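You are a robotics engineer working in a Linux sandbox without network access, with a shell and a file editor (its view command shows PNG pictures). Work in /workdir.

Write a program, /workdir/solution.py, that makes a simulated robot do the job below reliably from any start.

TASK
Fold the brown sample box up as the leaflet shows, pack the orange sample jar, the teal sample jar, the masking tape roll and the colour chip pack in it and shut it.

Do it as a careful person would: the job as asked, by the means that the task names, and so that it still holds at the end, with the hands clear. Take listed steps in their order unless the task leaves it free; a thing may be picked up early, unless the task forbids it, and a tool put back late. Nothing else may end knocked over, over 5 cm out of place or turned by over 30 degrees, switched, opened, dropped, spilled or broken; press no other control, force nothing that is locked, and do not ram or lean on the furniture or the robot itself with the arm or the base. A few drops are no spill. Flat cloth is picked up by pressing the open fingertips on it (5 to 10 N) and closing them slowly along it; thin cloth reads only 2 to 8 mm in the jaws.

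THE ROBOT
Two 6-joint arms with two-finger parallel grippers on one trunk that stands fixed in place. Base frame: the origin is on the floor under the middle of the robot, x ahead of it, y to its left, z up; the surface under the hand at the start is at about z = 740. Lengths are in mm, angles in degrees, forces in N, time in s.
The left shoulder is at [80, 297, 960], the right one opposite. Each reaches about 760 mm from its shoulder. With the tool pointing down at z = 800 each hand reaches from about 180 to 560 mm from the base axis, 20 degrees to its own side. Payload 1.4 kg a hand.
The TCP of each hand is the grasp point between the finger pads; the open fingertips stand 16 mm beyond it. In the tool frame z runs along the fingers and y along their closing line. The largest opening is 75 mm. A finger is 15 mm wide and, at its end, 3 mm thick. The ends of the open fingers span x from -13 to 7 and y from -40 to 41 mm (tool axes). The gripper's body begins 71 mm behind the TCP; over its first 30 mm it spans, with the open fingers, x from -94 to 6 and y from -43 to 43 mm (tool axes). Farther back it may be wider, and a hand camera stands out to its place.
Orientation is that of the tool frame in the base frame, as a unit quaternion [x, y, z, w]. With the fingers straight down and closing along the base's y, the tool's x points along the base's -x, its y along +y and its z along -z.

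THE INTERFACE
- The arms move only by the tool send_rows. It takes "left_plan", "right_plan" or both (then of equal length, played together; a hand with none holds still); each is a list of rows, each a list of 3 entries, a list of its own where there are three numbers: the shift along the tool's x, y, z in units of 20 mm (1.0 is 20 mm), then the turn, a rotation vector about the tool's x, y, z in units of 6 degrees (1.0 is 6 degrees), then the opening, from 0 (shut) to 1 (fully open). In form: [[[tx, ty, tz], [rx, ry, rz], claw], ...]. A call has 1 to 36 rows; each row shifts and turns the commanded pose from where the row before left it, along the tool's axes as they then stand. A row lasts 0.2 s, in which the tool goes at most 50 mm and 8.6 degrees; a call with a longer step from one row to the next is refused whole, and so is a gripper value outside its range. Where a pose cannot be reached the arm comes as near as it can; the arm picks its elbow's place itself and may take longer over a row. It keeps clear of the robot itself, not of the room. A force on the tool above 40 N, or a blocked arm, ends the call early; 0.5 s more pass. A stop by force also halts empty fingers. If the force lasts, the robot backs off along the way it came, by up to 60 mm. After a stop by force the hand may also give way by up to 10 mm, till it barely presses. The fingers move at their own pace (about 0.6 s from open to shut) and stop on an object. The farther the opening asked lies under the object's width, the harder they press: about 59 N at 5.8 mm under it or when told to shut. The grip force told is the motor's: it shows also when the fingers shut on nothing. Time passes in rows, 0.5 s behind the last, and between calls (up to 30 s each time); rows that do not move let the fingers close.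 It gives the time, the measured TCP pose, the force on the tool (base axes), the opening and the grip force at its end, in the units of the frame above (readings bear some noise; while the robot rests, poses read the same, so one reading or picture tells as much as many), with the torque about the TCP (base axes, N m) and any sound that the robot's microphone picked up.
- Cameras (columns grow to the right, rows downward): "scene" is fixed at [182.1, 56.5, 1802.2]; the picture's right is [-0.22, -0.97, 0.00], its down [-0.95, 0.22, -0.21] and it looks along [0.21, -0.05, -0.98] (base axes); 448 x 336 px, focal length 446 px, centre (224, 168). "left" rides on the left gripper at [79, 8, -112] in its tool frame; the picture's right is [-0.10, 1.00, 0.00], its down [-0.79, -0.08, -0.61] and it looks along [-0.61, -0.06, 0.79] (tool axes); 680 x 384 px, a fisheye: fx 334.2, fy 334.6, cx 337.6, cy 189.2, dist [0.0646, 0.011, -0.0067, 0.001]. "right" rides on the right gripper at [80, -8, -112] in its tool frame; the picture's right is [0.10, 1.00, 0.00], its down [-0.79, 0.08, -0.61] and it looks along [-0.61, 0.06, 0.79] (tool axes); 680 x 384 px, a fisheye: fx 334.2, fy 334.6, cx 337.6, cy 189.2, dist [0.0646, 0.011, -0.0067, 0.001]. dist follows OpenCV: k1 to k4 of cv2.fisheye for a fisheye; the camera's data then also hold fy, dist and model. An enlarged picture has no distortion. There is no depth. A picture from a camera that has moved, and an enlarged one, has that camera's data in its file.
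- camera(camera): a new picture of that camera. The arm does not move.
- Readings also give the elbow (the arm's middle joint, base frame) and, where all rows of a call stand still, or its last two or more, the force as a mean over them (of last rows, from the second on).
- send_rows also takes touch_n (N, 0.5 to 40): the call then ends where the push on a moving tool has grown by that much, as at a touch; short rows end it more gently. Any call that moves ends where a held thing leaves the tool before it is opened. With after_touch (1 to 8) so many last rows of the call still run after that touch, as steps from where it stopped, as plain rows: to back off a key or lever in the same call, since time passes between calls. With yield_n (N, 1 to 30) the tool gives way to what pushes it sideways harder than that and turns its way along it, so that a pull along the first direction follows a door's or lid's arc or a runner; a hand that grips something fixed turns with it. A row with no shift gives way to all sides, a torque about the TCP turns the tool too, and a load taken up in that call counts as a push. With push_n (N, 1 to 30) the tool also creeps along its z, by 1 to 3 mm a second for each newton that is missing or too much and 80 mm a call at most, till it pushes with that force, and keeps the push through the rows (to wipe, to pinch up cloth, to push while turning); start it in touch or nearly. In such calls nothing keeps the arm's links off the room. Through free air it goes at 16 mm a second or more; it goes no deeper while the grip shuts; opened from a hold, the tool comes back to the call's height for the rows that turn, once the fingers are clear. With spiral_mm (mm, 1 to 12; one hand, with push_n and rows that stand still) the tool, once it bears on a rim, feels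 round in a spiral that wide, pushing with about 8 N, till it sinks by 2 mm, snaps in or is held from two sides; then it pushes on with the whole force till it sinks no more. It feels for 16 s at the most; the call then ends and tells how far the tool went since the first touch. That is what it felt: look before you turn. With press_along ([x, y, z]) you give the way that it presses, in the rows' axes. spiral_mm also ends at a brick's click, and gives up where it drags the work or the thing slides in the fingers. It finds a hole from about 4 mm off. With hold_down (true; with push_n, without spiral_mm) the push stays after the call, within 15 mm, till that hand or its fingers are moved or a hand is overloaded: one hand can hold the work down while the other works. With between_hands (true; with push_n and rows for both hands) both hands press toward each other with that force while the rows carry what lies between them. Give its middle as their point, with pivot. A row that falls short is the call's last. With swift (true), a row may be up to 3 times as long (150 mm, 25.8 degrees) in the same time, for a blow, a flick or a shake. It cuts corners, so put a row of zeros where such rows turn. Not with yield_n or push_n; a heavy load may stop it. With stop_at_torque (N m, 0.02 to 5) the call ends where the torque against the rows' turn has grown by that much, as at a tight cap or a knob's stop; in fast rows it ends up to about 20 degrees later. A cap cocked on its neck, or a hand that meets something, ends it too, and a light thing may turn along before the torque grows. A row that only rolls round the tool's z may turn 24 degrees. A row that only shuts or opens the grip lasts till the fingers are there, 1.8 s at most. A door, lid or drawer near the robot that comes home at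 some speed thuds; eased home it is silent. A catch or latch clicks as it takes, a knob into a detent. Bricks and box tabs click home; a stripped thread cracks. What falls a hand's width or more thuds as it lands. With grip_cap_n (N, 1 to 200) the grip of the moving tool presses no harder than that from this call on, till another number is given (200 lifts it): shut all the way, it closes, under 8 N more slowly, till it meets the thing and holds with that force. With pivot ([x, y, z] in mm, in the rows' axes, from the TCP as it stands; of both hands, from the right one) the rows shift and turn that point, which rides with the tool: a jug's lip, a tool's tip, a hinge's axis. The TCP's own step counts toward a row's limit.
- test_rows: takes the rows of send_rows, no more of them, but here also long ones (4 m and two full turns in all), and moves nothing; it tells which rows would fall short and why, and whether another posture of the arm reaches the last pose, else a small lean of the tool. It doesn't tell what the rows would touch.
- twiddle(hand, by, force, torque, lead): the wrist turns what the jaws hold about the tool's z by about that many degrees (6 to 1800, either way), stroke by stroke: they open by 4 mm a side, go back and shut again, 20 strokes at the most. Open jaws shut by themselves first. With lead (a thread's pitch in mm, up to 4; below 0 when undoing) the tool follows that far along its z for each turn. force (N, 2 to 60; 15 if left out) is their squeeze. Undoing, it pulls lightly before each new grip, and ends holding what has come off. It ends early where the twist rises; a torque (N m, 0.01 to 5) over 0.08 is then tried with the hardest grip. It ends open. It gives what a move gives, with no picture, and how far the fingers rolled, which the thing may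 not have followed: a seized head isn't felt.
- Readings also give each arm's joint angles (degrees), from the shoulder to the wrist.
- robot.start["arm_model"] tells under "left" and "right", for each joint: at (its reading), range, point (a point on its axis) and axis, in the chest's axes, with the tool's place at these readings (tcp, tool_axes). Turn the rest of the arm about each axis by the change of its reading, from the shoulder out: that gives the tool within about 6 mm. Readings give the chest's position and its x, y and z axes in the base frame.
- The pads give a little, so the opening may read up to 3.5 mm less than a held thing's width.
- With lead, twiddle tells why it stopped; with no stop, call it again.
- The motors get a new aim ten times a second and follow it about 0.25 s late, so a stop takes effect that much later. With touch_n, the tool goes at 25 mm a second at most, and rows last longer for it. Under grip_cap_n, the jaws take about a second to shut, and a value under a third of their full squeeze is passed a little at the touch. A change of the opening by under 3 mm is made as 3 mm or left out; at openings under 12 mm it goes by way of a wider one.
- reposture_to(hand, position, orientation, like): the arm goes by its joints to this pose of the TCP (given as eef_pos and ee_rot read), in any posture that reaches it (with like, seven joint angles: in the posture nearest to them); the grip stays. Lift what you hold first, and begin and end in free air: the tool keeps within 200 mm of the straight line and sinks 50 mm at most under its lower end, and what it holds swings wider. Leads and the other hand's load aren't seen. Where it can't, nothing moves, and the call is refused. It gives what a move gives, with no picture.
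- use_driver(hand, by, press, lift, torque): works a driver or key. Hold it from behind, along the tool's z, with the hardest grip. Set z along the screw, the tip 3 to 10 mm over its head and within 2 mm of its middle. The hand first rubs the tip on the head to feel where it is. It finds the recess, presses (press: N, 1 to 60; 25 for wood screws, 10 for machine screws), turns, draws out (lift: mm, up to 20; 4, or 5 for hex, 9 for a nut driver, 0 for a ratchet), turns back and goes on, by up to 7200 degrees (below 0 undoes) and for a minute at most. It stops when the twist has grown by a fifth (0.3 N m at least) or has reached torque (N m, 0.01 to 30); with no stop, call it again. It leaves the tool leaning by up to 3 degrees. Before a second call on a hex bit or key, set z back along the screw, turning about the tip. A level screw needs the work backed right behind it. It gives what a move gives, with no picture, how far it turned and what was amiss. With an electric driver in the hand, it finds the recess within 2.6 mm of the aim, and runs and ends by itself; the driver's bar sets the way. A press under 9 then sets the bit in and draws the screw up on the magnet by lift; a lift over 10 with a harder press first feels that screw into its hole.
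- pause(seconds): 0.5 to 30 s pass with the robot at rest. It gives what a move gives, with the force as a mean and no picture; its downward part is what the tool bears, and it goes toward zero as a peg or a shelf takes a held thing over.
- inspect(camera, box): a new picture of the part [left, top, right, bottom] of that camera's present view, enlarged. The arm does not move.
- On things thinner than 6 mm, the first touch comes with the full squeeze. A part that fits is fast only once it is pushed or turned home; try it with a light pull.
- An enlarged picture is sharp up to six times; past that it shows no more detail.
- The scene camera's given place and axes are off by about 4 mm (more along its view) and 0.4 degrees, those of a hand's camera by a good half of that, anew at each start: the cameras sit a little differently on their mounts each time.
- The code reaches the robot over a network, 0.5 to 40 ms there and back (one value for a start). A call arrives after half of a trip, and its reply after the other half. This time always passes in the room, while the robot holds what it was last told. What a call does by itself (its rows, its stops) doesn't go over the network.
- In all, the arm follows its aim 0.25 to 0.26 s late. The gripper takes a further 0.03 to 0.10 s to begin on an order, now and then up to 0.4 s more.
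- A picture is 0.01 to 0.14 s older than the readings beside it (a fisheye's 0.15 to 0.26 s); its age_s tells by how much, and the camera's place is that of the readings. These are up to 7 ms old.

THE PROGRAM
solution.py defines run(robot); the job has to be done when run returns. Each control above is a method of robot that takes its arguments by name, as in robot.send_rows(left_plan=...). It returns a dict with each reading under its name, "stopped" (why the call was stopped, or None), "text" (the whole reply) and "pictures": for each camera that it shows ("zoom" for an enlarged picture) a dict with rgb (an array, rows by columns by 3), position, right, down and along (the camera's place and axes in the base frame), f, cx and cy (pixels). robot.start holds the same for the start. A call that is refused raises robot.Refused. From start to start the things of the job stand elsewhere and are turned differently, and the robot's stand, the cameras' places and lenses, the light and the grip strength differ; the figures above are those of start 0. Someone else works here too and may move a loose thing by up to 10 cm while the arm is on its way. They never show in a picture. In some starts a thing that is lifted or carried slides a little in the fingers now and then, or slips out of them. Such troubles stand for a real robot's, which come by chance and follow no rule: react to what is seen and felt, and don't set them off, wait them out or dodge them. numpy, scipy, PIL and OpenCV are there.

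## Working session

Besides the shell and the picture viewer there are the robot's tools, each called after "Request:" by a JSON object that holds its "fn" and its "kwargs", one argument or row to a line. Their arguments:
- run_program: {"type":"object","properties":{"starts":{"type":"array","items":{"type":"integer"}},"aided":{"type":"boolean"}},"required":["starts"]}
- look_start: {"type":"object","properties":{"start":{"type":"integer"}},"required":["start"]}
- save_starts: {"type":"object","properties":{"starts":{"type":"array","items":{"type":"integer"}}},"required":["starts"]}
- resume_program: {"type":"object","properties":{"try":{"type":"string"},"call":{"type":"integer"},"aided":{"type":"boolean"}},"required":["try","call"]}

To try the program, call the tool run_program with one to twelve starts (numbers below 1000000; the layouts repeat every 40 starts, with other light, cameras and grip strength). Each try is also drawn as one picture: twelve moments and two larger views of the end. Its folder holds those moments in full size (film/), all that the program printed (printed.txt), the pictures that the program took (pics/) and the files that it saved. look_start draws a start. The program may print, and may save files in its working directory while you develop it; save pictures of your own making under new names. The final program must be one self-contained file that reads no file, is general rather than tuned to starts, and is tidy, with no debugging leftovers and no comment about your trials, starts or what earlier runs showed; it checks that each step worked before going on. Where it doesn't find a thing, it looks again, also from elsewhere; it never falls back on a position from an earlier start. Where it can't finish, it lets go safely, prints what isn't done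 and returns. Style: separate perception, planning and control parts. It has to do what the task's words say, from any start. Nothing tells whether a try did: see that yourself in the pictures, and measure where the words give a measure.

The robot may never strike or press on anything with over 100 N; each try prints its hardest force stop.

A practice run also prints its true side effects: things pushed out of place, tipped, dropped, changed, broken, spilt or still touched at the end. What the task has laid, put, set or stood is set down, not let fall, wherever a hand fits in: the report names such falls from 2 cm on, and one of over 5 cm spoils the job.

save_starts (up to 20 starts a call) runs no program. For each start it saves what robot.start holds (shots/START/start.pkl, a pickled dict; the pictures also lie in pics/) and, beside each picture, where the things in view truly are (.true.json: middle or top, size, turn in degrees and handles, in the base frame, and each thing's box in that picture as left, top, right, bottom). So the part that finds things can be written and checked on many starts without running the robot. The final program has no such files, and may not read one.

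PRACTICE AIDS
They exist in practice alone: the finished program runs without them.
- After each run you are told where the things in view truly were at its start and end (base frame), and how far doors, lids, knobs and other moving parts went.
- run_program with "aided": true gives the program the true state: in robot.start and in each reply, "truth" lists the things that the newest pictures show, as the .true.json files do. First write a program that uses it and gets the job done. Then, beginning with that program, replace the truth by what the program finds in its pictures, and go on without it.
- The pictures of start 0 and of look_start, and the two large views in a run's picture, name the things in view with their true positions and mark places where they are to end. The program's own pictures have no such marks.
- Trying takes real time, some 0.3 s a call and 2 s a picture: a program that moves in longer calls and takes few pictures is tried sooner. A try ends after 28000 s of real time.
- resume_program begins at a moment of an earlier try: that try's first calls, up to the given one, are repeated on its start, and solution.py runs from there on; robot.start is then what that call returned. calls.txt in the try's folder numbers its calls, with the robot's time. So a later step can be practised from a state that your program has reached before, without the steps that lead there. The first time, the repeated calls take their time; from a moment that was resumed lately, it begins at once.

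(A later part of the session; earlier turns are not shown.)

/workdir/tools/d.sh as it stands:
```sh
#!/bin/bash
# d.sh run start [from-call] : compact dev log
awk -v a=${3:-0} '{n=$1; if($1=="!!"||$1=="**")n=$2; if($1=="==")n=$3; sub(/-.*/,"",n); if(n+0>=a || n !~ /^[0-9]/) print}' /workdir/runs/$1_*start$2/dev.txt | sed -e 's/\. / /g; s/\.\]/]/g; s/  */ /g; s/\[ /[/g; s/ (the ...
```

Request:
{"fn": "run_program", "kwargs": {
  "starts": [41,43,47,52,54,60,63,78],
  "aided": true
}}

```text
start 41: the program ran to its end; ended at 2138 s after 1031 calls; force stops 3, the hardest at 47 N; side effects: none; picture: runs/087_start41/film.png
truly, at the start (base frame, mm): brown sample box middle [389.0, -294.0, 741.0], turned -161.0 degrees; orange sample jar middle [331.0, 59.0, 759.0], turned -73.0 degrees; brown sample box inside top [390.0, -296.0, 743.0], turned -161.0 degrees; teal sample jar middle [353.0, -14.0, 759.0], turned -73.0 degrees; masking tape roll middle [417.0, 83.0, 753.0], turned -163.0 degrees; colour chip pack middle [440.0, 11.0, 753.0], turned -73.0 degrees; brown sample box front wall middle [353.0, -187.0, 741.0], turned to -0.0 degrees (shut 90.0, open 0.0); folded teal t-shirt middle [414.0, 278.0, 792.0], turned -90.0 degrees; brown sample box right front ear middle [241.0, -226.0, 741.0], turned to -0.0 degrees (shut 90.0, open 0.0); brown sample box wall top middle [343.0, -159.0, 741.0], turned to 0.0 degrees (shut 90.0, open 0.0); brown sample box right side middle [277.0, -332.0, 741.0], turned to -0.0 degrees (shut 90.0, open 0.0); brown sample box inner wall middle [334.0, -131.0, 741.0], turned to 0.0 degrees (shut 90.0, open 0.0); folded teal t-shirt middle [427.0, 277.0, 771.0], turned -89.0 degrees; folded teal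 t-shirt middle [418.0, 280.0, 750.0], turned -91.0 degrees; brown sample box left front ear middle [465.0, -150.0, 741.0], turned to -0.0 degrees (shut 90.0, open 0.0); brown sample box left side middle [501.0, -256.0, 741.0], turned to 0.0 degrees (shut 90.0, open 0.0)
truly, at the end (base frame, mm): brown sample box middle [444.0, -199.0, 741.0], turned -173.0 degrees; orange sample jar middle [331.0, 59.0, 759.0], turned -73.0 degrees; brown sample box inside top [444.0, -201.0, 743.0], turned -173.0 degrees; teal sample jar middle [353.0, -14.0, 759.0], turned -73.0 degrees; masking tape roll middle [417.0, 83.0, 753.0], turned -163.0 degrees; colour chip pack middle [440.0, 11.0, 753.0], turned -73.0 degrees; brown sample box lid flap middle [473.0, -428.0, 905.0], turned to 57.6 degrees (shut 90.0, open 0.0); brown sample box right lid wing middle [381.0, -383.0, 835.0], turned to 92.7 degrees (shut 90.0, open 0.0); brown sample box lid middle [468.0, -386.0, 820.0], turned to 36.4 degrees (shut 90.0, open 0.0); folded teal t-shirt middle [414.0, 278.0, 792.0], turned -90.0 degrees; folded teal t-shirt middle [427.0, 277.0, 771.0], turned -89.0 degrees; folded teal t-shirt middle [418.0, 280.0, 750.0], turned -91.0 degrees; brown sample box right back ear middle [392.0, -294.0, 769.0], turned to 82.5 degrees (shut 90.0, open 0.0); sanding block middle [357.0, -775.0, 758.0], turned -90.0 degrees; brown sample box left lid wing middle [552.0, -361.0, 835.0], turned to 89.3 degrees (shut 90.0, open 0.0); mini roller sleeve middle [267.0, -821.0, 770.0], turned 180.0 degrees
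truly, parts that move: brown sample box front wall turns from 90 (shut) to 0 (open) degrees: -0 at the start, -2.2 to 90.5 on the way, 89.7 at the end; brown sample box right front ear turns from 90 (shut) to 0 (open) degrees: -0 at the start, -33.1 to 146.6 on the way, 89.9 at the end; brown sample box wall top turns from 90 (shut) to 0 (open) degrees: 0 at the start, -4.4 to 85.9 on the way, 75.6 at the end; brown sample box right side turns from 90 (shut) to 0 (open) degrees: -0 at the start, -0 to 149.7 on the way, 88.4 at the end; brown sample box inner wall turns from 90 (shut) to 0 (open) degrees: 0 at the start, 0 to 129.2 on the way, 103.4 at the end; brown sample box left front ear turns from 90 (shut) to 0 (open) degrees: -0 at the start, -29.1 to 145.7 on the way, 89.6 at the end; brown sample box left side turns from 90 (shut) to 0 (open) degrees: 0 at the start, 0 to 148.5 on the way, 91 at the end; brown sample box back wall turns from 90 (shut) to 0 (open) degrees: -0 at the start, -0.4 to 15.5 on the way, 15.5 at the end
FAILED in raise_lid the right hand is caught

start 43: the program ran to its end; ended at 1913 s after 895 calls; force stops 4, the hardest at 42 N; side effects: none; picture: runs/087_start43/film.png
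truly, at the start (base frame, mm): brown sample box middle [326.0, -279.0, 741.0], turned 177.0 degrees; orange sample jar middle [289.0, 150.0, 759.0], turned -92.0 degrees; brown sample box inside top [326.0, -281.0, 743.0], turned 177.0 degrees; teal sample jar middle [286.0, 74.0, 759.0], turned -92.0 degrees; masking tape roll middle [379.0, 144.0, 753.0], turned 178.0 degrees; colour chip pack middle [376.0, 68.0, 753.0], turned -92.0 degrees; brown sample box front wall middle [331.0, -166.0, 741.0], turned to -0.0 degrees (shut 90.0, open 0.0); brown sample box wall top middle [332.0, -136.0, 741.0], turned to -0.0 degrees (shut 90.0, open 0.0); brown sample box inner wall middle [334.0, -107.0, 741.0], turned to -0.0 degrees (shut 90.0, open 0.0); picking tray middle [335.0, 110.0, 747.0], turned -92.0 degrees; brown sample box right front ear middle [213.0, -161.0, 741.0], turned to -0.0 degrees (shut 90.0, open 0.0); brown sample box right side middle [208.0, -274.0, 741.0], turned to 0.0 degrees (shut 90.0, open 0.0); brown sample box left front ear middle [449.0, -172.0, 741.0], turned to -0.0 degrees (shut 90.0, open 0.0); brown sample box left side middle [444.0, -285.0, 741.0], turned to 0.0 degrees (shut 90.0, open 0.0); brown sample box back wall middle [321.0, -392.0, 741.0], turned to -0.0 degrees (shut 90.0, open 0.0); brown sample box right back ear middle [203.0, -386.0, 741.0], turned to 0.0 degrees (shut 90.0, open 0.0)
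truly, at the end (base frame, mm): brown sample box middle [422.0, -147.0, 741.0], turned -180.0 degrees; orange sample jar middle [289.0, 150.0, 759.0], turned -92.0 degrees; brown sample box inside top [422.0, -149.0, 743.0], turned -180.0 degrees; teal sample jar middle [286.0, 74.0, 759.0], turned -92.0 degrees; masking tape roll middle [379.0, 144.0, 753.0], turned 178.0 degrees; colour chip pack middle [376.0, 68.0, 753.0], turned -92.0 degrees; brown sample box lid flap middle [424.0, -400.0, 902.0], turned to 48.3 degrees (shut 90.0, open 0.0); folded teal t-shirt middle [364.0, 328.0, 792.0], turned -90.0 degrees; brown sample box right lid wing middle [337.0, -327.0, 846.0], turned to 90.2 degrees (shut 90.0, open 0.0); folded teal t-shirt middle [377.0, 327.0, 771.0], turned -89.0 degrees; folded teal t-shirt middle [368.0, 330.0, 750.0], turned -91.0 degrees; brown sample box lid middle [424.0, -337.0, 828.0], turned to -0.3 degrees (shut 90.0, open 0.0); sanding block middle [307.0, -725.0, 758.0], turned -90.0 degrees; mini roller sleeve middle [217.0, -771.0, 770.0], turned 180.0 degrees; brown sample box left lid wing middle [511.0, -326.0, 846.0], turned to 88.5 degrees (shut 90.0, open 0.0); stencil brush middle [217.0, -829.0, 781.0], turned 180.0 degrees
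truly, parts that move: brown sample box front wall turns from 90 (shut) to 0 (open) degrees: -0 at the start, -0.1 to 90.8 on the way, 89.5 at the end; brown sample box wall top turns from 90 (shut) to 0 (open) degrees: -0 at the start, -0.3 to 92.1 on the way, 82.2 at the end; brown sample box inner wall turns from 90 (shut) to 0 (open) degrees: -0 at the start, -0 to 124.3 on the way, 96.9 at the end; brown sample box right front ear turns from 90 (shut) to 0 (open) degrees: -0 at the start, -57 to 141.7 on the way, 89.6 at the end; brown sample box right side turns from 90 (shut) to 0 (open) degrees: 0 at the start, 0 to 154.5 on the way, 90.6 at the end; brown sample box left front ear turns from 90 (shut) to 0 (open) degrees: -0 at the start, -19.2 to 143.5 on the way, 89.6 at the end; brown sample box left side turns from 90 (shut) to 0 (open) degrees: 0 at the start, 0 to 144.6 on the way, 89.4 at the end; brown sample box back wall turns from 90 (shut) to 0 (open) degrees: -0 at the start, -1.3 to 40.8 on the way, 40.1 at the end
FAILED in raise_lid the back wall would not stay up

start 47: the program ran to its end; ended at 2151 s after 984 calls; force stops 1, the hardest at 40 N; side effects: none; picture: runs/087_start47/film.png
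truly, at the start (base frame, mm): brown sample box middle [455.0, -166.0, 741.0], turned -162.0 degrees; orange sample jar middle [484.0, 243.0, 759.0], turned -90.0 degrees; brown sample box inside top [455.0, -167.0, 743.0], turned -162.0 degrees; teal sample jar middle [484.0, 167.0, 759.0], turned -90.0 degrees; masking tape roll middle [574.0, 241.0, 753.0], turned 180.0 degrees; colour chip pack middle [574.0, 165.0, 753.0], turned -90.0 degrees; brown sample box right front ear middle [308.0, -95.0, 741.0], turned to -0.0 degrees (shut 90.0, open 0.0); brown sample box right side middle [342.0, -202.0, 741.0], turned to 0.0 degrees (shut 90.0, open 0.0); brown sample box wall top middle [411.0, -29.0, 741.0], turned to 0.0 degrees (shut 90.0, open 0.0); brown sample box front wall middle [420.0, -58.0, 741.0], turned to -0.0 degrees (shut 90.0, open 0.0); brown sample box inner wall middle [402.0, -2.0, 741.0], turned to 0.0 degrees (shut 90.0, open 0.0); folded teal t-shirt middle [514.0, 428.0, 792.0], turned -90.0 degrees; folded teal t-shirt middle [527.0, 427.0, 771.0], turned -89.0 degrees; brown sample box right back ear middle [377.0, -309.0, 741.0], turned to 0.0 degrees (shut 90.0, open 0.0); folded teal t-shirt middle [518.0, 430.0, 750.0], turned -91.0 degrees; brown sample box left front ear middle [532.0, -22.0, 741.0], turned to -0.0 degrees (shut 90.0, open 0.0)
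truly, at the end (base frame, mm): brown sample box middle [407.0, -60.0, 741.0], turned 176.0 degrees; mini roller sleeve middle [367.0, -671.0, 770.0], turned 180.0 degrees; folded teal t-shirt middle [514.0, 428.0, 792.0], turned -90.0 degrees; stencil brush middle [367.0, -729.0, 781.0], turned 180.0 degrees; folded teal t-shirt middle [527.0, 427.0, 771.0], turned -89.0 degrees; sanding block middle [457.0, -625.0, 758.0], turned -90.0 degrees; folded teal t-shirt middle [518.0, 430.0, 750.0], turned -91.0 degrees; pink tape roll middle [367.0, -796.0, 749.0], turned 180.0 degrees; picking tray middle [533.0, 207.0, 747.0], turned -91.0 degrees
truly, parts that move: brown sample box right front ear turns from 90 (shut) to 0 (open) degrees: -0 at the start, -50.5 to 146.9 on the way, 89.6 at the end; brown sample box right side turns from 90 (shut) to 0 (open) degrees: 0 at the start, 0 to 152.5 on the way, 90.2 at the end; brown sample box wall top turns from 90 (shut) to 0 (open) degrees: 0 at the start, -0.4 to 93.9 on the way, 87.8 at the end; brown sample box front wall turns from 90 (shut) to 0 (open) degrees: -0 at the start, -0.1 to 90.5 on the way, 89.5 at the end; brown sample box inner wall turns from 90 (shut) to 0 (open) degrees: 0 at the start, 0 to 108.8 on the way, 91.4 at the end; brown sample box right back ear turns from 90 (shut) to 0 (open) degrees: 0 at the start, -50.5 to 144.5 on the way, 89.5 at the end; brown sample box left front ear turns from 90 (shut) to 0 (open) degrees: -0 at the start, -27.7 to 146 on the way, 89.6 at the end; brown sample box back wall turns from 90 (shut) to 0 (open) degrees: -0 at the start, -0.9 to 90.5 on the way, 87.7 at the end

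start 52: the program ran to its end; ended at 1979 s after 929 calls; force stops 1, the hardest at 48 N; side effects: none; picture: runs/087_start52/film.png
truly, at the start (base frame, mm): brown sample box middle [488.0, -213.0, 741.0], turned -175.0 degrees; orange sample jar middle [493.0, 196.0, 759.0], turned -91.0 degrees; brown sample box inside top [488.0, -214.0, 743.0], turned -175.0 degrees; teal sample jar middle [491.0, 120.0, 759.0], turned -91.0 degrees; masking tape roll middle [582.0, 193.0, 753.0], turned 179.0 degrees; colour chip pack middle [581.0, 117.0, 753.0], turned -91.0 degrees; brown sample box right front ear middle [360.0, -112.0, 741.0], turned to -0.0 degrees (shut 90.0, open 0.0); brown sample box right side middle [370.0, -224.0, 741.0], turned to 0.0 degrees (shut 90.0, open 0.0); brown sample box front wall middle [477.0, -100.0, 741.0], turned to -0.0 degrees (shut 90.0, open 0.0); brown sample box wall top middle [475.0, -70.0, 741.0], turned to -0.0 degrees (shut 90.0, open 0.0); brown sample box inner wall middle [472.0, -41.0, 741.0], turned to -0.0 degrees (shut 90.0, open 0.0); brown sample box right back ear middle [381.0, -336.0, 741.0], turned to 0.0 degrees (shut 90.0, open 0.0); folded teal t-shirt middle [564.0, 378.0, 792.0], turned -90.0 degrees; brown sample box back wall middle [498.0, -325.0, 741.0], turned to -0.0 degrees (shut 90.0, open 0.0); brown sample box left front ear middle [595.0, -90.0, 741.0], turned to -0.0 degrees (shut 90.0, open 0.0); folded teal t-shirt middle [577.0, 377.0, 771.0], turned -89.0 degrees
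truly, at the end (base frame, mm): brown sample box middle [455.0, -118.0, 741.0], turned 178.0 degrees; orange sample jar middle [468.0, -160.0, 758.0], turned -94.0 degrees; brown sample box inside top [455.0, -119.0, 743.0], turned 178.0 degrees; teal sample jar middle [404.0, -161.0, 758.0], turned -35.0 degrees; masking tape roll middle [498.0, -88.0, 752.0], turned -164.0 degrees; colour chip pack middle [422.0, -89.0, 752.0], turned -54.0 degrees; mini roller sleeve middle [417.0, -721.0, 770.0], turned 180.0 degrees; folded teal t-shirt middle [564.0, 378.0, 792.0], turned -90.0 degrees; stencil brush middle [417.0, -779.0, 781.0], turned 180.0 degrees; folded teal t-shirt middle [577.0, 377.0, 771.0], turned -89.0 degrees; sanding block middle [507.0, -675.0, 758.0], turned -90.0 degrees; folded teal t-shirt middle [568.0, 380.0, 750.0], turned -91.0 degrees; brown sample box right back ear middle [389.0, -199.0, 768.0], turned to 89.5 degrees (shut 90.0, open 0.0); brown sample box back wall middle [451.0, -205.0, 768.0], turned to 87.7 degrees (shut 90.0, open 0.0)
truly, parts that move: brown sample box right front ear turns from 90 (shut) to 0 (open) degrees: -0 at the start, -27.8 to 144.7 on the way, 89.6 at the end; brown sample box right side turns from 90 (shut) to 0 (open) degrees: 0 at the start, 0 to 148.1 on the way, 90 at the end; brown sample box front wall turns from 90 (shut) to 0 (open) degrees: -0 at the start, -0.2 to 90.5 on the way, 89.5 at the end; brown sample box wall top turns from 90 (shut) to 0 (open) degrees: -0 at the start, -0.6 to 94.6 on the way, 92.7 at the end; brown sample box inner wall turns from 90 (shut) to 0 (open) degrees: -0 at the start, -0 to 107.3 on the way, 86.6 at the end; brown sample box right back ear turns from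 90 (shut) to 0 (open) degrees: 0 at the start, -27.8 to 146.6 on the way, 89.5 at the end; brown sample box back wall turns from 90 (shut) to 0 (open) degrees: -0 at the start, -0.8 to 90.5 on the way, 87.7 at the end; brown sample box left front ear turns from 90 (shut) to 0 (open) degrees: -0 at the start, -28.3 to 144.6 on the way, 89.6 at the end

start 54: the program ran to its end; ended at 2334 s after 1085 calls; force stops 5, the hardest at 52 N; side effects: none; picture: runs/087_start54/film.png
truly, at the start (base frame, mm): brown sample box middle [449.0, -163.0, 741.0], turned -159.0 degrees; orange sample jar middle [467.0, 205.0, 759.0], turned -99.0 degrees; brown sample box inside top [450.0, -165.0, 743.0], turned -159.0 degrees; teal sample jar middle [455.0, 130.0, 759.0], turned -99.0 degrees; masking tape roll middle [556.0, 189.0, 753.0], turned 171.0 degrees; colour chip pack middle [544.0, 114.0, 753.0], turned -99.0 degrees; brown sample box right front ear middle [299.0, -101.0, 741.0], turned to -0.0 degrees (shut 90.0, open 0.0); brown sample box inner wall middle [387.0, -2.0, 741.0], turned to 0.0 degrees (shut 90.0, open 0.0); brown sample box wall top middle [398.0, -29.0, 741.0], turned to 0.0 degrees (shut 90.0, open 0.0); brown sample box front wall middle [408.0, -57.0, 741.0], turned to -0.0 degrees (shut 90.0, open 0.0); folded teal t-shirt middle [464.0, 428.0, 792.0], turned -90.0 degrees; brown sample box right side middle [339.0, -206.0, 741.0], turned to -0.0 degrees (shut 90.0, open 0.0); folded teal t-shirt middle [477.0, 427.0, 771.0], turned -89.0 degrees; folded teal t-shirt middle [468.0, 430.0, 750.0], turned -91.0 degrees; brown sample box left front ear middle [519.0, -15.0, 741.0], turned to -0.0 degrees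 (shut 90.0, open 0.0); brown sample box right back ear middle [380.0, -311.0, 741.0], turned to 0.0 degrees (shut 90.0, open 0.0)
truly, at the end (base frame, mm): brown sample box middle [472.0, -128.0, 741.0], turned 176.0 degrees; folded teal t-shirt middle [464.0, 428.0, 792.0], turned -90.0 degrees; mini roller sleeve middle [317.0, -671.0, 770.0], turned 180.0 degrees; folded teal t-shirt middle [477.0, 427.0, 771.0], turned -89.0 degrees; folded teal t-shirt middle [468.0, 430.0, 750.0], turned -91.0 degrees; sanding block middle [407.0, -625.0, 758.0], turned -90.0 degrees; stencil brush middle [317.0, -729.0, 781.0], turned 180.0 degrees; pink tape roll middle [317.0, -796.0, 749.0], turned 180.0 degrees
truly, parts that move: brown sample box right front ear turns from 90 (shut) to 0 (open) degrees: -0 at the start, -27.9 to 146 on the way, 89.6 at the end; brown sample box inner wall turns from 90 (shut) to 0 (open) degrees: 0 at the start, 0 to 118.7 on the way, 95.8 at the end; brown sample box wall top turns from 90 (shut) to 0 (open) degrees: 0 at the start, -0.2 to 91.7 on the way, 83.3 at the end; brown sample box front wall turns from 90 (shut) to 0 (open) degrees: -0 at the start, -0.2 to 90.7 on the way, 89.5 at the end; brown sample box right side turns from 90 (shut) to 0 (open) degrees: -0 at the start, -0 to 148.3 on the way, 89.7 at the end; brown sample box left front ear turns from 90 (shut) to 0 (open) degrees: -0 at the start, -27.8 to 145.1 on the way, 89.6 at the end; brown sample box right back ear turns from 90 (shut) to 0 (open) degrees: 0 at the start, -28.3 to 146.1 on the way, 89.5 at the end; brown sample box back wall turns from 90 (shut) to 0 (open) degrees: -0 at the start, -0.6 to 90.5 on the way, 87.7 at the end

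start 60: the program ran to its end; ended at 1994 s after 898 calls; force stops 1, the hardest at 41 N; side effects: none; picture: runs/087_start60/film.png
truly, at the start (base frame, mm): brown sample box middle [290.0, -302.0, 741.0], turned -159.0 degrees; orange sample jar middle [326.0, 49.0, 759.0], turned -74.0 degrees; brown sample box inside top [290.0, -303.0, 743.0], turned -159.0 degrees; teal sample jar middle [346.0, -24.0, 759.0], turned -74.0 degrees; masking tape roll middle [413.0, 71.0, 753.0], turned -164.0 degrees; colour chip pack middle [433.0, -2.0, 753.0], turned -74.0 degrees; folded teal t-shirt middle [364.0, 278.0, 792.0], turned -90.0 degrees; brown sample box front wall middle [250.0, -196.0, 741.0], turned to -0.0 degrees (shut 90.0, open 0.0); brown sample box wall top middle [239.0, -168.0, 741.0], turned to 0.0 degrees (shut 90.0, open 0.0); brown sample box inner wall middle [229.0, -140.0, 741.0], turned to 0.0 degrees (shut 90.0, open 0.0); brown sample box left front ear middle [360.0, -155.0, 741.0], turned to -0.0 degrees (shut 90.0, open 0.0); folded teal t-shirt middle [377.0, 277.0, 771.0], turned -89.0 degrees; folded teal t-shirt middle [368.0, 280.0, 750.0], turned -91.0 degrees; brown sample box left side middle [400.0, -260.0, 741.0], turned to 0.0 degrees (shut 90.0, open 0.0); brown sample box right front ear middle [139.0, -238.0, 741.0], turned to -0.0 degrees (shut 90.0, open 0.0); brown sample box right side middle [179.0, -344.0, 741.0], turned to 0.0 degrees (shut 90.0, open 0.0)
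truly, at the end (base frame, mm): brown sample box middle [404.0, -209.0, 741.0], turned 172.0 degrees; orange sample jar middle [326.0, 49.0, 759.0], turned -74.0 degrees; brown sample box inside top [404.0, -211.0, 743.0], turned 172.0 degrees; teal sample jar middle [346.0, -24.0, 759.0], turned -74.0 degrees; masking tape roll middle [413.0, 71.0, 753.0], turned -164.0 degrees; colour chip pack middle [433.0, -2.0, 753.0], turned -74.0 degrees; brown sample box lid flap middle [370.0, -460.0, 902.0], turned to 48.6 degrees (shut 90.0, open 0.0); brown sample box right lid wing middle [295.0, -376.0, 846.0], turned to 94.6 degrees (shut 90.0, open 0.0); brown sample box lid middle [379.0, -398.0, 828.0], turned to -0.3 degrees (shut 90.0, open 0.0); brown sample box left lid wing middle [467.0, -399.0, 846.0], turned to 89.3 degrees (shut 90.0, open 0.0); folded teal t-shirt middle [364.0, 278.0, 792.0], turned -90.0 degrees; folded teal t-shirt middle [377.0, 277.0, 771.0], turned -89.0 degrees; folded teal t-shirt middle [368.0, 280.0, 750.0], turned -91.0 degrees; brown sample box right back ear middle [331.0, -285.0, 768.0], turned to 87.4 degrees (shut 90.0, open 0.0); brown sample box back wall middle [390.0, -315.0, 759.0], turned to 40.0 degrees (shut 90.0, open 0.0); sanding block middle [307.0, -775.0, 758.0], turned -90.0 degrees
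truly, parts that move: brown sample box front wall turns from 90 (shut) to 0 (open) degrees: -0 at the start, -0.4 to 90.6 on the way, 89.5 at the end; brown sample box wall top turns from 90 (shut) to 0 (open) degrees: 0 at the start, -1.5 to 96.3 on the way, 86.7 at the end; brown sample box inner wall turns from 90 (shut) to 0 (open) degrees: 0 at the start, 0 to 107.3 on the way, 92.6 at the end; brown sample box left front ear turns from 90 (shut) to 0 (open) degrees: -0 at the start, -28.2 to 146.1 on the way, 89.6 at the end; brown sample box left side turns from 90 (shut) to 0 (open) degrees: 0 at the start, 0 to 148.3 on the way, 89.4 at the end; brown sample box right front ear turns from 90 (shut) to 0 (open) degrees: -0 at the start, -32 to 144.9 on the way, 89.6 at the end; brown sample box right side turns from 90 (shut) to 0 (open) degrees: 0 at the start, 0 to 148.3 on the way, 89.4 at the end; brown sample box back wall turns from 90 (shut) to 0 (open) degrees: -0 at the start, -1.7 to 40.3 on the way, 40 at the end
FAILED in raise_lid the back wall would not stay up

start 63: the program ran to its end; ended at 1982 s after 844 calls; force stops 0; side effects: none; picture: runs/087_start63/film.png
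truly, at the start (base frame, mm): brown sample box middle [381.0, -243.0, 741.0], turned -164.0 degrees; orange sample jar middle [400.0, 135.0, 759.0], turned -107.0 degrees; brown sample box inside top [381.0, -245.0, 743.0], turned -164.0 degrees; teal sample jar middle [378.0, 62.0, 759.0], turned -107.0 degrees; masking tape roll middle [486.0, 106.0, 753.0], turned 163.0 degrees; colour chip pack middle [463.0, 33.0, 753.0], turned -107.0 degrees; folded teal t-shirt middle [414.0, 328.0, 792.0], turned -90.0 degrees; brown sample box right side middle [267.0, -277.0, 741.0], turned to -0.0 degrees (shut 90.0, open 0.0); brown sample box front wall middle [349.0, -135.0, 741.0], turned to -0.0 degrees (shut 90.0, open 0.0); brown sample box right front ear middle [236.0, -169.0, 741.0], turned to -0.0 degrees (shut 90.0, open 0.0); folded teal t-shirt middle [427.0, 327.0, 771.0], turned -89.0 degrees; brown sample box wall top middle [340.0, -106.0, 741.0], turned to 0.0 degrees (shut 90.0, open 0.0); folded teal t-shirt middle [418.0, 330.0, 750.0], turned -91.0 degrees; brown sample box back wall middle [413.0, -352.0, 741.0], turned to -0.0 degrees (shut 90.0, open 0.0); brown sample box right back ear middle [299.0, -385.0, 741.0], turned to 0.0 degrees (shut 90.0, open 0.0); brown sample box inner wall middle [332.0, -78.0, 741.0], turned to 0.0 degrees (shut 90.0, open 0.0)
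truly, at the end (base frame, mm): brown sample box middle [445.0, -216.0, 741.0], turned 170.0 degrees; orange sample jar middle [453.0, -259.0, 758.0], turned -119.0 degrees; brown sample box inside top [445.0, -217.0, 743.0], turned 170.0 degrees; teal sample jar middle [393.0, -249.0, 758.0], turned -80.0 degrees; masking tape roll middle [494.0, 109.0, 753.0], turned 162.0 degrees; colour chip pack middle [470.0, 37.0, 753.0], turned -108.0 degrees; brown sample box lid flap middle [404.0, -444.0, 916.0], turned to 59.7 degrees (shut 90.0, open 0.0); brown sample box right lid wing middle [330.0, -367.0, 852.0], turned to 91.4 degrees (shut 90.0, open 0.0); brown sample box lid middle [413.0, -395.0, 836.0], turned to 5.7 degrees (shut 90.0, open 0.0); folded teal t-shirt middle [414.0, 328.0, 792.0], turned -90.0 degrees; folded teal t-shirt middle [427.0, 327.0, 771.0], turned -89.0 degrees; brown sample box left lid wing middle [501.0, -399.0, 852.0], turned to 89.3 degrees (shut 90.0, open 0.0); folded teal t-shirt middle [418.0, 330.0, 750.0], turned -91.0 degrees; sanding block middle [357.0, -725.0, 758.0], turned -90.0 degrees; brown sample box right back ear middle [368.0, -289.0, 769.0], turned to 85.3 degrees (shut 90.0, open 0.0); mini roller sleeve middle [267.0, -771.0, 770.0], turned 180.0 degrees
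truly, parts that move: brown sample box right side turns from 90 (shut) to 0 (open) degrees: -0 at the start, -0 to 150.6 on the way, 89 at the end; brown sample box front wall turns from 90 (shut) to 0 (open) degrees: -0 at the start, -0.6 to 90.5 on the way, 89.5 at the end; brown sample box right front ear turns from 90 (shut) to 0 (open) degrees: -0 at the start, -43.7 to 145.2 on the way, 89.6 at the end; brown sample box wall top turns from 90 (shut) to 0 (open) degrees: 0 at the start, -1.5 to 84.7 on the way, 80.4 at the end; brown sample box back wall turns from 90 (shut) to 0 (open) degrees: -0 at the start, -1.5 to 41 on the way, 41 at the end; brown sample box right back ear turns from 90 (shut) to 0 (open) degrees: 0 at the start, -43.6 to 142.7 on the way, 85.3 at the end; brown sample box inner wall turns from 90 (shut) to 0 (open) degrees: 0 at the start, 0 to 121 on the way, 98.7 at the end; brown sample box left side turns from 90 (shut) to 0 (open) degrees: 0 at the start, 0 to 148.8 on the way, 89.4 at the end
FAILED in pack the masking tape roll could not be put in the box

start 78: the program ran to its end; ended at 1670 s after 773 calls; force stops 1, the hardest at 40 N; side effects: none; picture: runs/087_start78/film.png
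truly, at the start (base frame, mm): brown sample box middle [419.0, -127.0, 741.0], turned 171.0 degrees; orange sample jar middle [371.0, 246.0, 759.0], turned -79.0 degrees; brown sample box inside top [418.0, -129.0, 743.0], turned 171.0 degrees; teal sample jar middle [385.0, 172.0, 759.0], turned -79.0 degrees; masking tape roll middle [459.0, 262.0, 753.0], turned -169.0 degrees; colour chip pack middle [474.0, 187.0, 753.0], turned -79.0 degrees; brown sample box right side middle [302.0, -109.0, 741.0], turned to 0.0 degrees (shut 90.0, open 0.0); brown sample box right front ear middle [319.0, 2.0, 741.0], turned to -0.0 degrees (shut 90.0, open 0.0); picking tray middle [425.0, 218.0, 747.0], turned -79.0 degrees; brown sample box right back ear middle [285.0, -221.0, 741.0], turned to 0.0 degrees (shut 90.0, open 0.0); brown sample box front wall middle [436.0, -15.0, 741.0], turned to -0.0 degrees (shut 90.0, open 0.0); brown sample box wall top middle [440.0, 15.0, 741.0], turned to -0.0 degrees (shut 90.0, open 0.0); brown sample box inner wall middle [444.0, 44.0, 741.0], turned to -0.0 degrees (shut 90.0, open 0.0); brown sample box back wall middle [402.0, -239.0, 741.0], turned to -0.0 degrees (shut 90.0, open 0.0); brown sample box right lid wing middle [279.0, -333.0, 741.0], turned to 0.0 degrees (shut 90.0, open 0.0); brown sample box left side middle [536.0, -144.0, 741.0], turned to 0.0 degrees (shut 90.0, open 0.0)
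truly, at the end (base frame, mm): brown sample box middle [487.0, -100.0, 741.0], turned -174.0 degrees; orange sample jar middle [371.0, 246.0, 759.0], turned -79.0 degrees; brown sample box inside top [487.0, -102.0, 743.0], turned -174.0 degrees; teal sample jar middle [385.0, 172.0, 759.0], turned -79.0 degrees; masking tape roll middle [459.0, 262.0, 753.0], turned -169.0 degrees; colour chip pack middle [474.0, 187.0, 753.0], turned -79.0 degrees; mini roller sleeve middle [317.0, -621.0, 770.0], turned 180.0 degrees; folded teal t-shirt middle [464.0, 478.0, 792.0], turned -90.0 degrees; stencil brush middle [317.0, -679.0, 781.0], turned 180.0 degrees; folded teal t-shirt middle [477.0, 477.0, 771.0], turned -89.0 degrees; sanding block middle [407.0, -575.0, 758.0], turned -90.0 degrees; folded teal t-shirt middle [468.0, 480.0, 750.0], turned -91.0 degrees; brown sample box right lid wing middle [420.0, -307.0, 824.0], turned to 89.3 degrees (shut 90.0, open 0.0); brown sample box lid flap middle [514.0, -378.0, 864.0], turned to 60.4 degrees (shut 90.0, open 0.0); pink tape roll middle [317.0, -746.0, 749.0], turned 180.0 degrees; picking tray middle [425.0, 218.0, 747.0], turned -79.0 degrees
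truly, parts that move: brown sample box right side turns from 90 (shut) to 0 (open) degrees: 0 at the start, 0 to 149.3 on the way, 90.7 at the end; brown sample box right front ear turns from 90 (shut) to 0 (open) degrees: -0 at the start, -31.6 to 146.2 on the way, 89.6 at the end; brown sample box right back ear turns from 90 (shut) to 0 (open) degrees: 0 at the start, -32 to 145.9 on the way, 86.7 at the end; brown sample box front wall turns from 90 (shut) to 0 (open) degrees: -0 at the start, -0.2 to 90.7 on the way, 89.5 at the end; brown sample box wall top turns from 90 (shut) to 0 (open) degrees: -0 at the start, -0.2 to 93.3 on the way, 90.6 at the end; brown sample box inner wall turns from 90 (shut) to 0 (open) degrees: -0 at the start, -0 to 108.8 on the way, 88.6 at the end; brown sample box back wall turns from 90 (shut) to 0 (open) degrees: -0 at the start, -1.3 to 28 on the way, 28 at the end; brown sample box right lid wing turns from 90 (shut) to 0 (open) degrees: 0 at the start, 0 to 151.3 on the way, 89.3 at the end
FAILED in raise_lid the box could not be made out
```

```bash
cd /workdir; for s in 43 60 41 78; do echo "=== $s"; W=135 tools/d.sh 087 $s | grep -v heldleft | awk '/next raise_lid/{p=1} p{print}' | grep -v '^table' | head -24; done
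```

```text
=== 43
== CK 675 t 1397 next raise_lid real 1543
675-687 carry [420 -150 0] room 21 cost 0 al 0.93/122 [-3.2 4 1.6 -0 ] 
690 see 0.88 [420 -145 -0] err [2 2 1] near 91/92 far 90/90
694 see 0.96 [422 -144 0] err [4 3 1] 
694-702 hold room 11 cost 2 al 0.96/333 [-0.2 2.2 -1.6 -0.3] 
705 see 0.95 [420 -146 0] err [1 2 1] lid -1/0 flap 59/60 back 1/-0
705-718 lift_lid room 20 cost 5 al 0.91/195 [1.2 -2 -0.1 0 ] 
721 see 0.96 [420 -149 0] err [1 0 1] back 29/-0 lid -2/-0 flap 59/60
721-729 push_lid room 11 cost 2 al 0.90/81 [-1 -0.6 3.7 -0.4] 
736 see 0.95 [421 -146 0] err [1 3 1] back 40/40 lid -0/-0 flap 59/57
740 see 0.90 [422 -145 0] err [2 4 1] 
740-748 hold room 12 cost 2 al 0.93/335 [1.2 2.4 -2 -0.2] 
751 see 0.97 [421 -148 1] err [1 3 1] lid 0/-0 flap 55/57 back 39/39
751-759 push_lid room 10 cost 2 al 0.89/77 [0.7 0.1 2.9 0.5] 
766 see 0.95 [422 -148 0] err [2 2 0] back 39/40 lid 0/-0 flap 54/55
770 see 0.93 [422 -147 0] err [2 3 0] 
770-780 hold room 12 cost 2 al 0.90/333 [1.8 2.8 -2.2 -0.1] 
783 see 0.96 [421 -146 0] err [1 2 1] lid -1/-0 flap 54/55 back 40/39
783-791 push_lid room 12 cost 2 al 0.87/76 [0.6 -0.2 2.3 0.5] 
798 see 0.95 [422 -144 0] err [1 3 0] back 40/41 lid -1/-0 flap 54/51
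798 RAISED the back wall would not stay up
802 see 0.93 [424 -145 0] err [3 2 0] front 88/90 inner 180/179? back 41/41 lid 0/-0 flap 47/51 far 91/90 fw 90/89 ffe 90/90? fbe 87/87
806 see 0.93 [423 -144 0] err [2 3 0] 
806-815 hold room 13 cost 2 al 0.91/337 [1.5 2.8 -2.1 -0.1] 
=== 60
== CK 673 t 1453 next raise_lid real 1693
673-686 carry [400 -220 -10] room 18 cost 0 al 0.80/153 [-0.7 5.2 -0 0.4] 
689 see 0.85 [396 -215 -10] err [-4 -5 -1] near 90/89 far 93/92
693 see 0.95 [397 -216 -9] err [-3 -6 -0] 
693-702 hold room 13 cost 2 al 0.94/322 [-1.7 1.8 -3.7 -0.4] 
705 see 0.92 [397 -217 -9] err [-3 -6 -0] lid -1/0 flap 59/59 back 0/-0
705-719 lift_lid room 10 cost 4 al 0.80/223 [1 0.4 -0.3 -0.5] 
722 see 0.92 [396 -221 -10] err [-4 -8 -1] back 28/-0 lid 0/-0 flap 57/60
722-730 push_lid room 7 cost 2 al 0.79/85 [-0.6 1 4.5 0.2] 
737 see 0.93 [397 -219 -10] err [-4 -6 -1] back 39/39 lid 0/-0 flap 58/59
741 see 0.94 [398 -219 -9] err [-3 -6 -0] 
741-751 hold room 13 cost 2 al 0.90/326 [-1.7 2.5 -2.7 -0.2] 
754 see 0.94 [397 -217 -10] err [-4 -5 -1] lid 0/-0 flap 57/59 back 39/39
754-762 push_lid room 8 cost 2 al 0.87/74 [0.1 -1.6 2.8 -0.2] 
769 see 0.92 [398 -218 -10] err [-3 -6 -2] back 39/40 lid 1/-0 flap 62/57?
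773 see 0.92 [399 -218 -9] err [-2 -6 -1] 
773-781 hold room 13 cost 2 al 0.90/324 [-1.5 2.1 -3.2 -0.3] 
784 see 0.95 [398 -216 -9] err [-4 -4 -1] lid 1/-0 flap 55/57 back 39/40
784-792 push_lid room 7 cost 2 al 0.91/73 [0.2 -1 2.6 -0.2] 
799 see 0.93 [399 -219 -9] err [-4 -7 -1] back 39/40 lid 1/-0 flap 53/54
799 RAISED the back wall would not stay up
803 see 0.79 [399 -214 -10] err [-4 -2 -2] front 90/90 inner 181/179? back 40/40 lid -2/-0 flap 53/54 far 92/89? fw 88/89 ffe 90/90? fb
807 see 0.93 [400 -218 -9] err [-3 -6 -1] 
807-815 hold room 13 cost 2 al 0.91/326 [-0.9 2.6 -3.4 -0.3] 
=== 41
== CK 745 t 1558 next raise_lid real 1731
745-754 carry [420 -220 -10] room 30 cost 0 al 0.94/159 [-1.4 4.6 -1.5 -0.2] 
757 see 0.97 [417 -217 -10] err [-22 0 0] near 86/89 far 92/91
762 see 0.96 [424 -219 -11] err [-15 -2 -1] 
762-770 hold room 19 cost 0 al 0.94/319 [-0.2 0.1 -1.5 -0.2] 
773 see 0.96 [417 -215 -9] err [-22 1 1] lid -1/0 flap 61/61 back 1/-0
773-784 lift_lid room 14 cost 2 al 0.88/241 [0.3 -1.8 -2.8 -0.2] 
787 see 0.93 [422 -222 -10] err [-19 -1 -0] back 19/-0 lid 24/25 flap 54/54
790 see+ 0.88 [419 -217 -10] err [-22 4 0] back 20/-0 lid 20/25 flap 55/54
790-801 lift_lid room 14 cost 7 al 0.90/282 [3.7 -4.3 0.3 -0.3] 
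804 see 0.95 [419 -221 -10] err [-22 2 1] back 22/-0 lid 23/26 flap 54/54
804-812 push_lid room 13 cost 2 al 0.92/72 [1.2 1.4 1.3 0.9] 
819 see 0.87 [420 -214 -8] err [-24 3 1] back 5/9 lid 40/37 flap 54/61?
822 see+ 0.95 [425 -216 -8] err [-19 1 1] back 9/9 lid 36/37 flap 54/61?
822-834 carry [430 -240 -5] room 47 cost 0 al 0.94/132 [-3.4 4.8 -1.1 -0.5] 
837 see 0.88 [424 -237 -6] err [-22 2 0] near 88/89 far 92/91
837-848 carry [430 -240 -5] room 14 cost 0 al 0.93/166 [-1.6 0.5 -0.1 0.5] 
851 see 0.95 [429 -238 -5] err [-23 1 0] near 89/89 far 91/91
851-860 carry [430 -240 -5] room 16 cost 0 al 0.94/186 [0.1 0.2 -0.7 0.2] 
863 see 0.95 [429 -238 -5] err [-23 1 0] near 89/89 far 91/91
867 see 0.94 [439 -243 -6] err [-13 -4 -1] 
867-876 hold room 21 cost 0 al 0.94/321 [-2.7 -3 -0.9 -0.7] 
879 see 0.89 [433 -238 -4] err [-19 1 1] lid 34/36 flap 59/61 back 9/8
 !! 889 right REACH: row 21 (row 21: the arm would meet the other arm; short by 4.0 mm and 1.0 degrees)
=== 78
== CK 678 t 1476 next raise_lid real 1614
678-693 carry [490 -100 5] room 14 cost 0 al 0.95/125 [-1.6 4.6 0.6 -0.6] 
696 see 0.93 [497 -96 5] err [12 -4 -0] near 91/91 far 90/90
700 see 0.97 [476 -92 6] err [-9 -0 1] 
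700-708 hold room 31 cost 0 al 0.95/318 [-2.7 1.1 -1.1 -0.3] 
711 see 0.98 [497 -102 5] err [12 -7 -0] lid -1/0 flap 60/60 back 1/-0
711-723 lift_lid room 13 cost 5 al 0.91/205 [-1.4 -2.2 -4.4 0.1] 
726 see 0.81 [484 -75 21] err [-2 21 16] back 31/-0 lid -0/-0 flap 51/60
726 RAISED the right arm cannot reach the box where it lies
734 see 0.80 [496 -104 4] err [10 -8 -1] front 89/90 inner 180/179? back 28/27 lid -1/-1 flap 51/60? far 90/90 fw 89/89 ffe 90/90? fbe 
738 see 0.86 [476 -96 6] err [-10 -0 1] 
738-747 hold room 30 cost 0 al 0.91/315 [-0.9 0.1 -1.4 -0.4] 
750 see 0.92 [498 -106 5] err [12 -8 -1] lid -1/-1 flap 60/60 back 27/27
750-762 lift_lid room 15 cost 5 al 0.95/222 [-1.7 -1.8 -2 -0.1] 
765 see 0.65 WEAK [480 -92 17] err [-7 8 11] back 31/27 lid -2/-0? flap 55/60?
768 see 0.64 WEAK [480 -92 16] err [-7 8 10] back 30/27 lid -1/-0? flap 53/60?
768 RAISED the box could not be made out
FAILED in raise_lid the box could not be made out
cpu 174 real 1867
```

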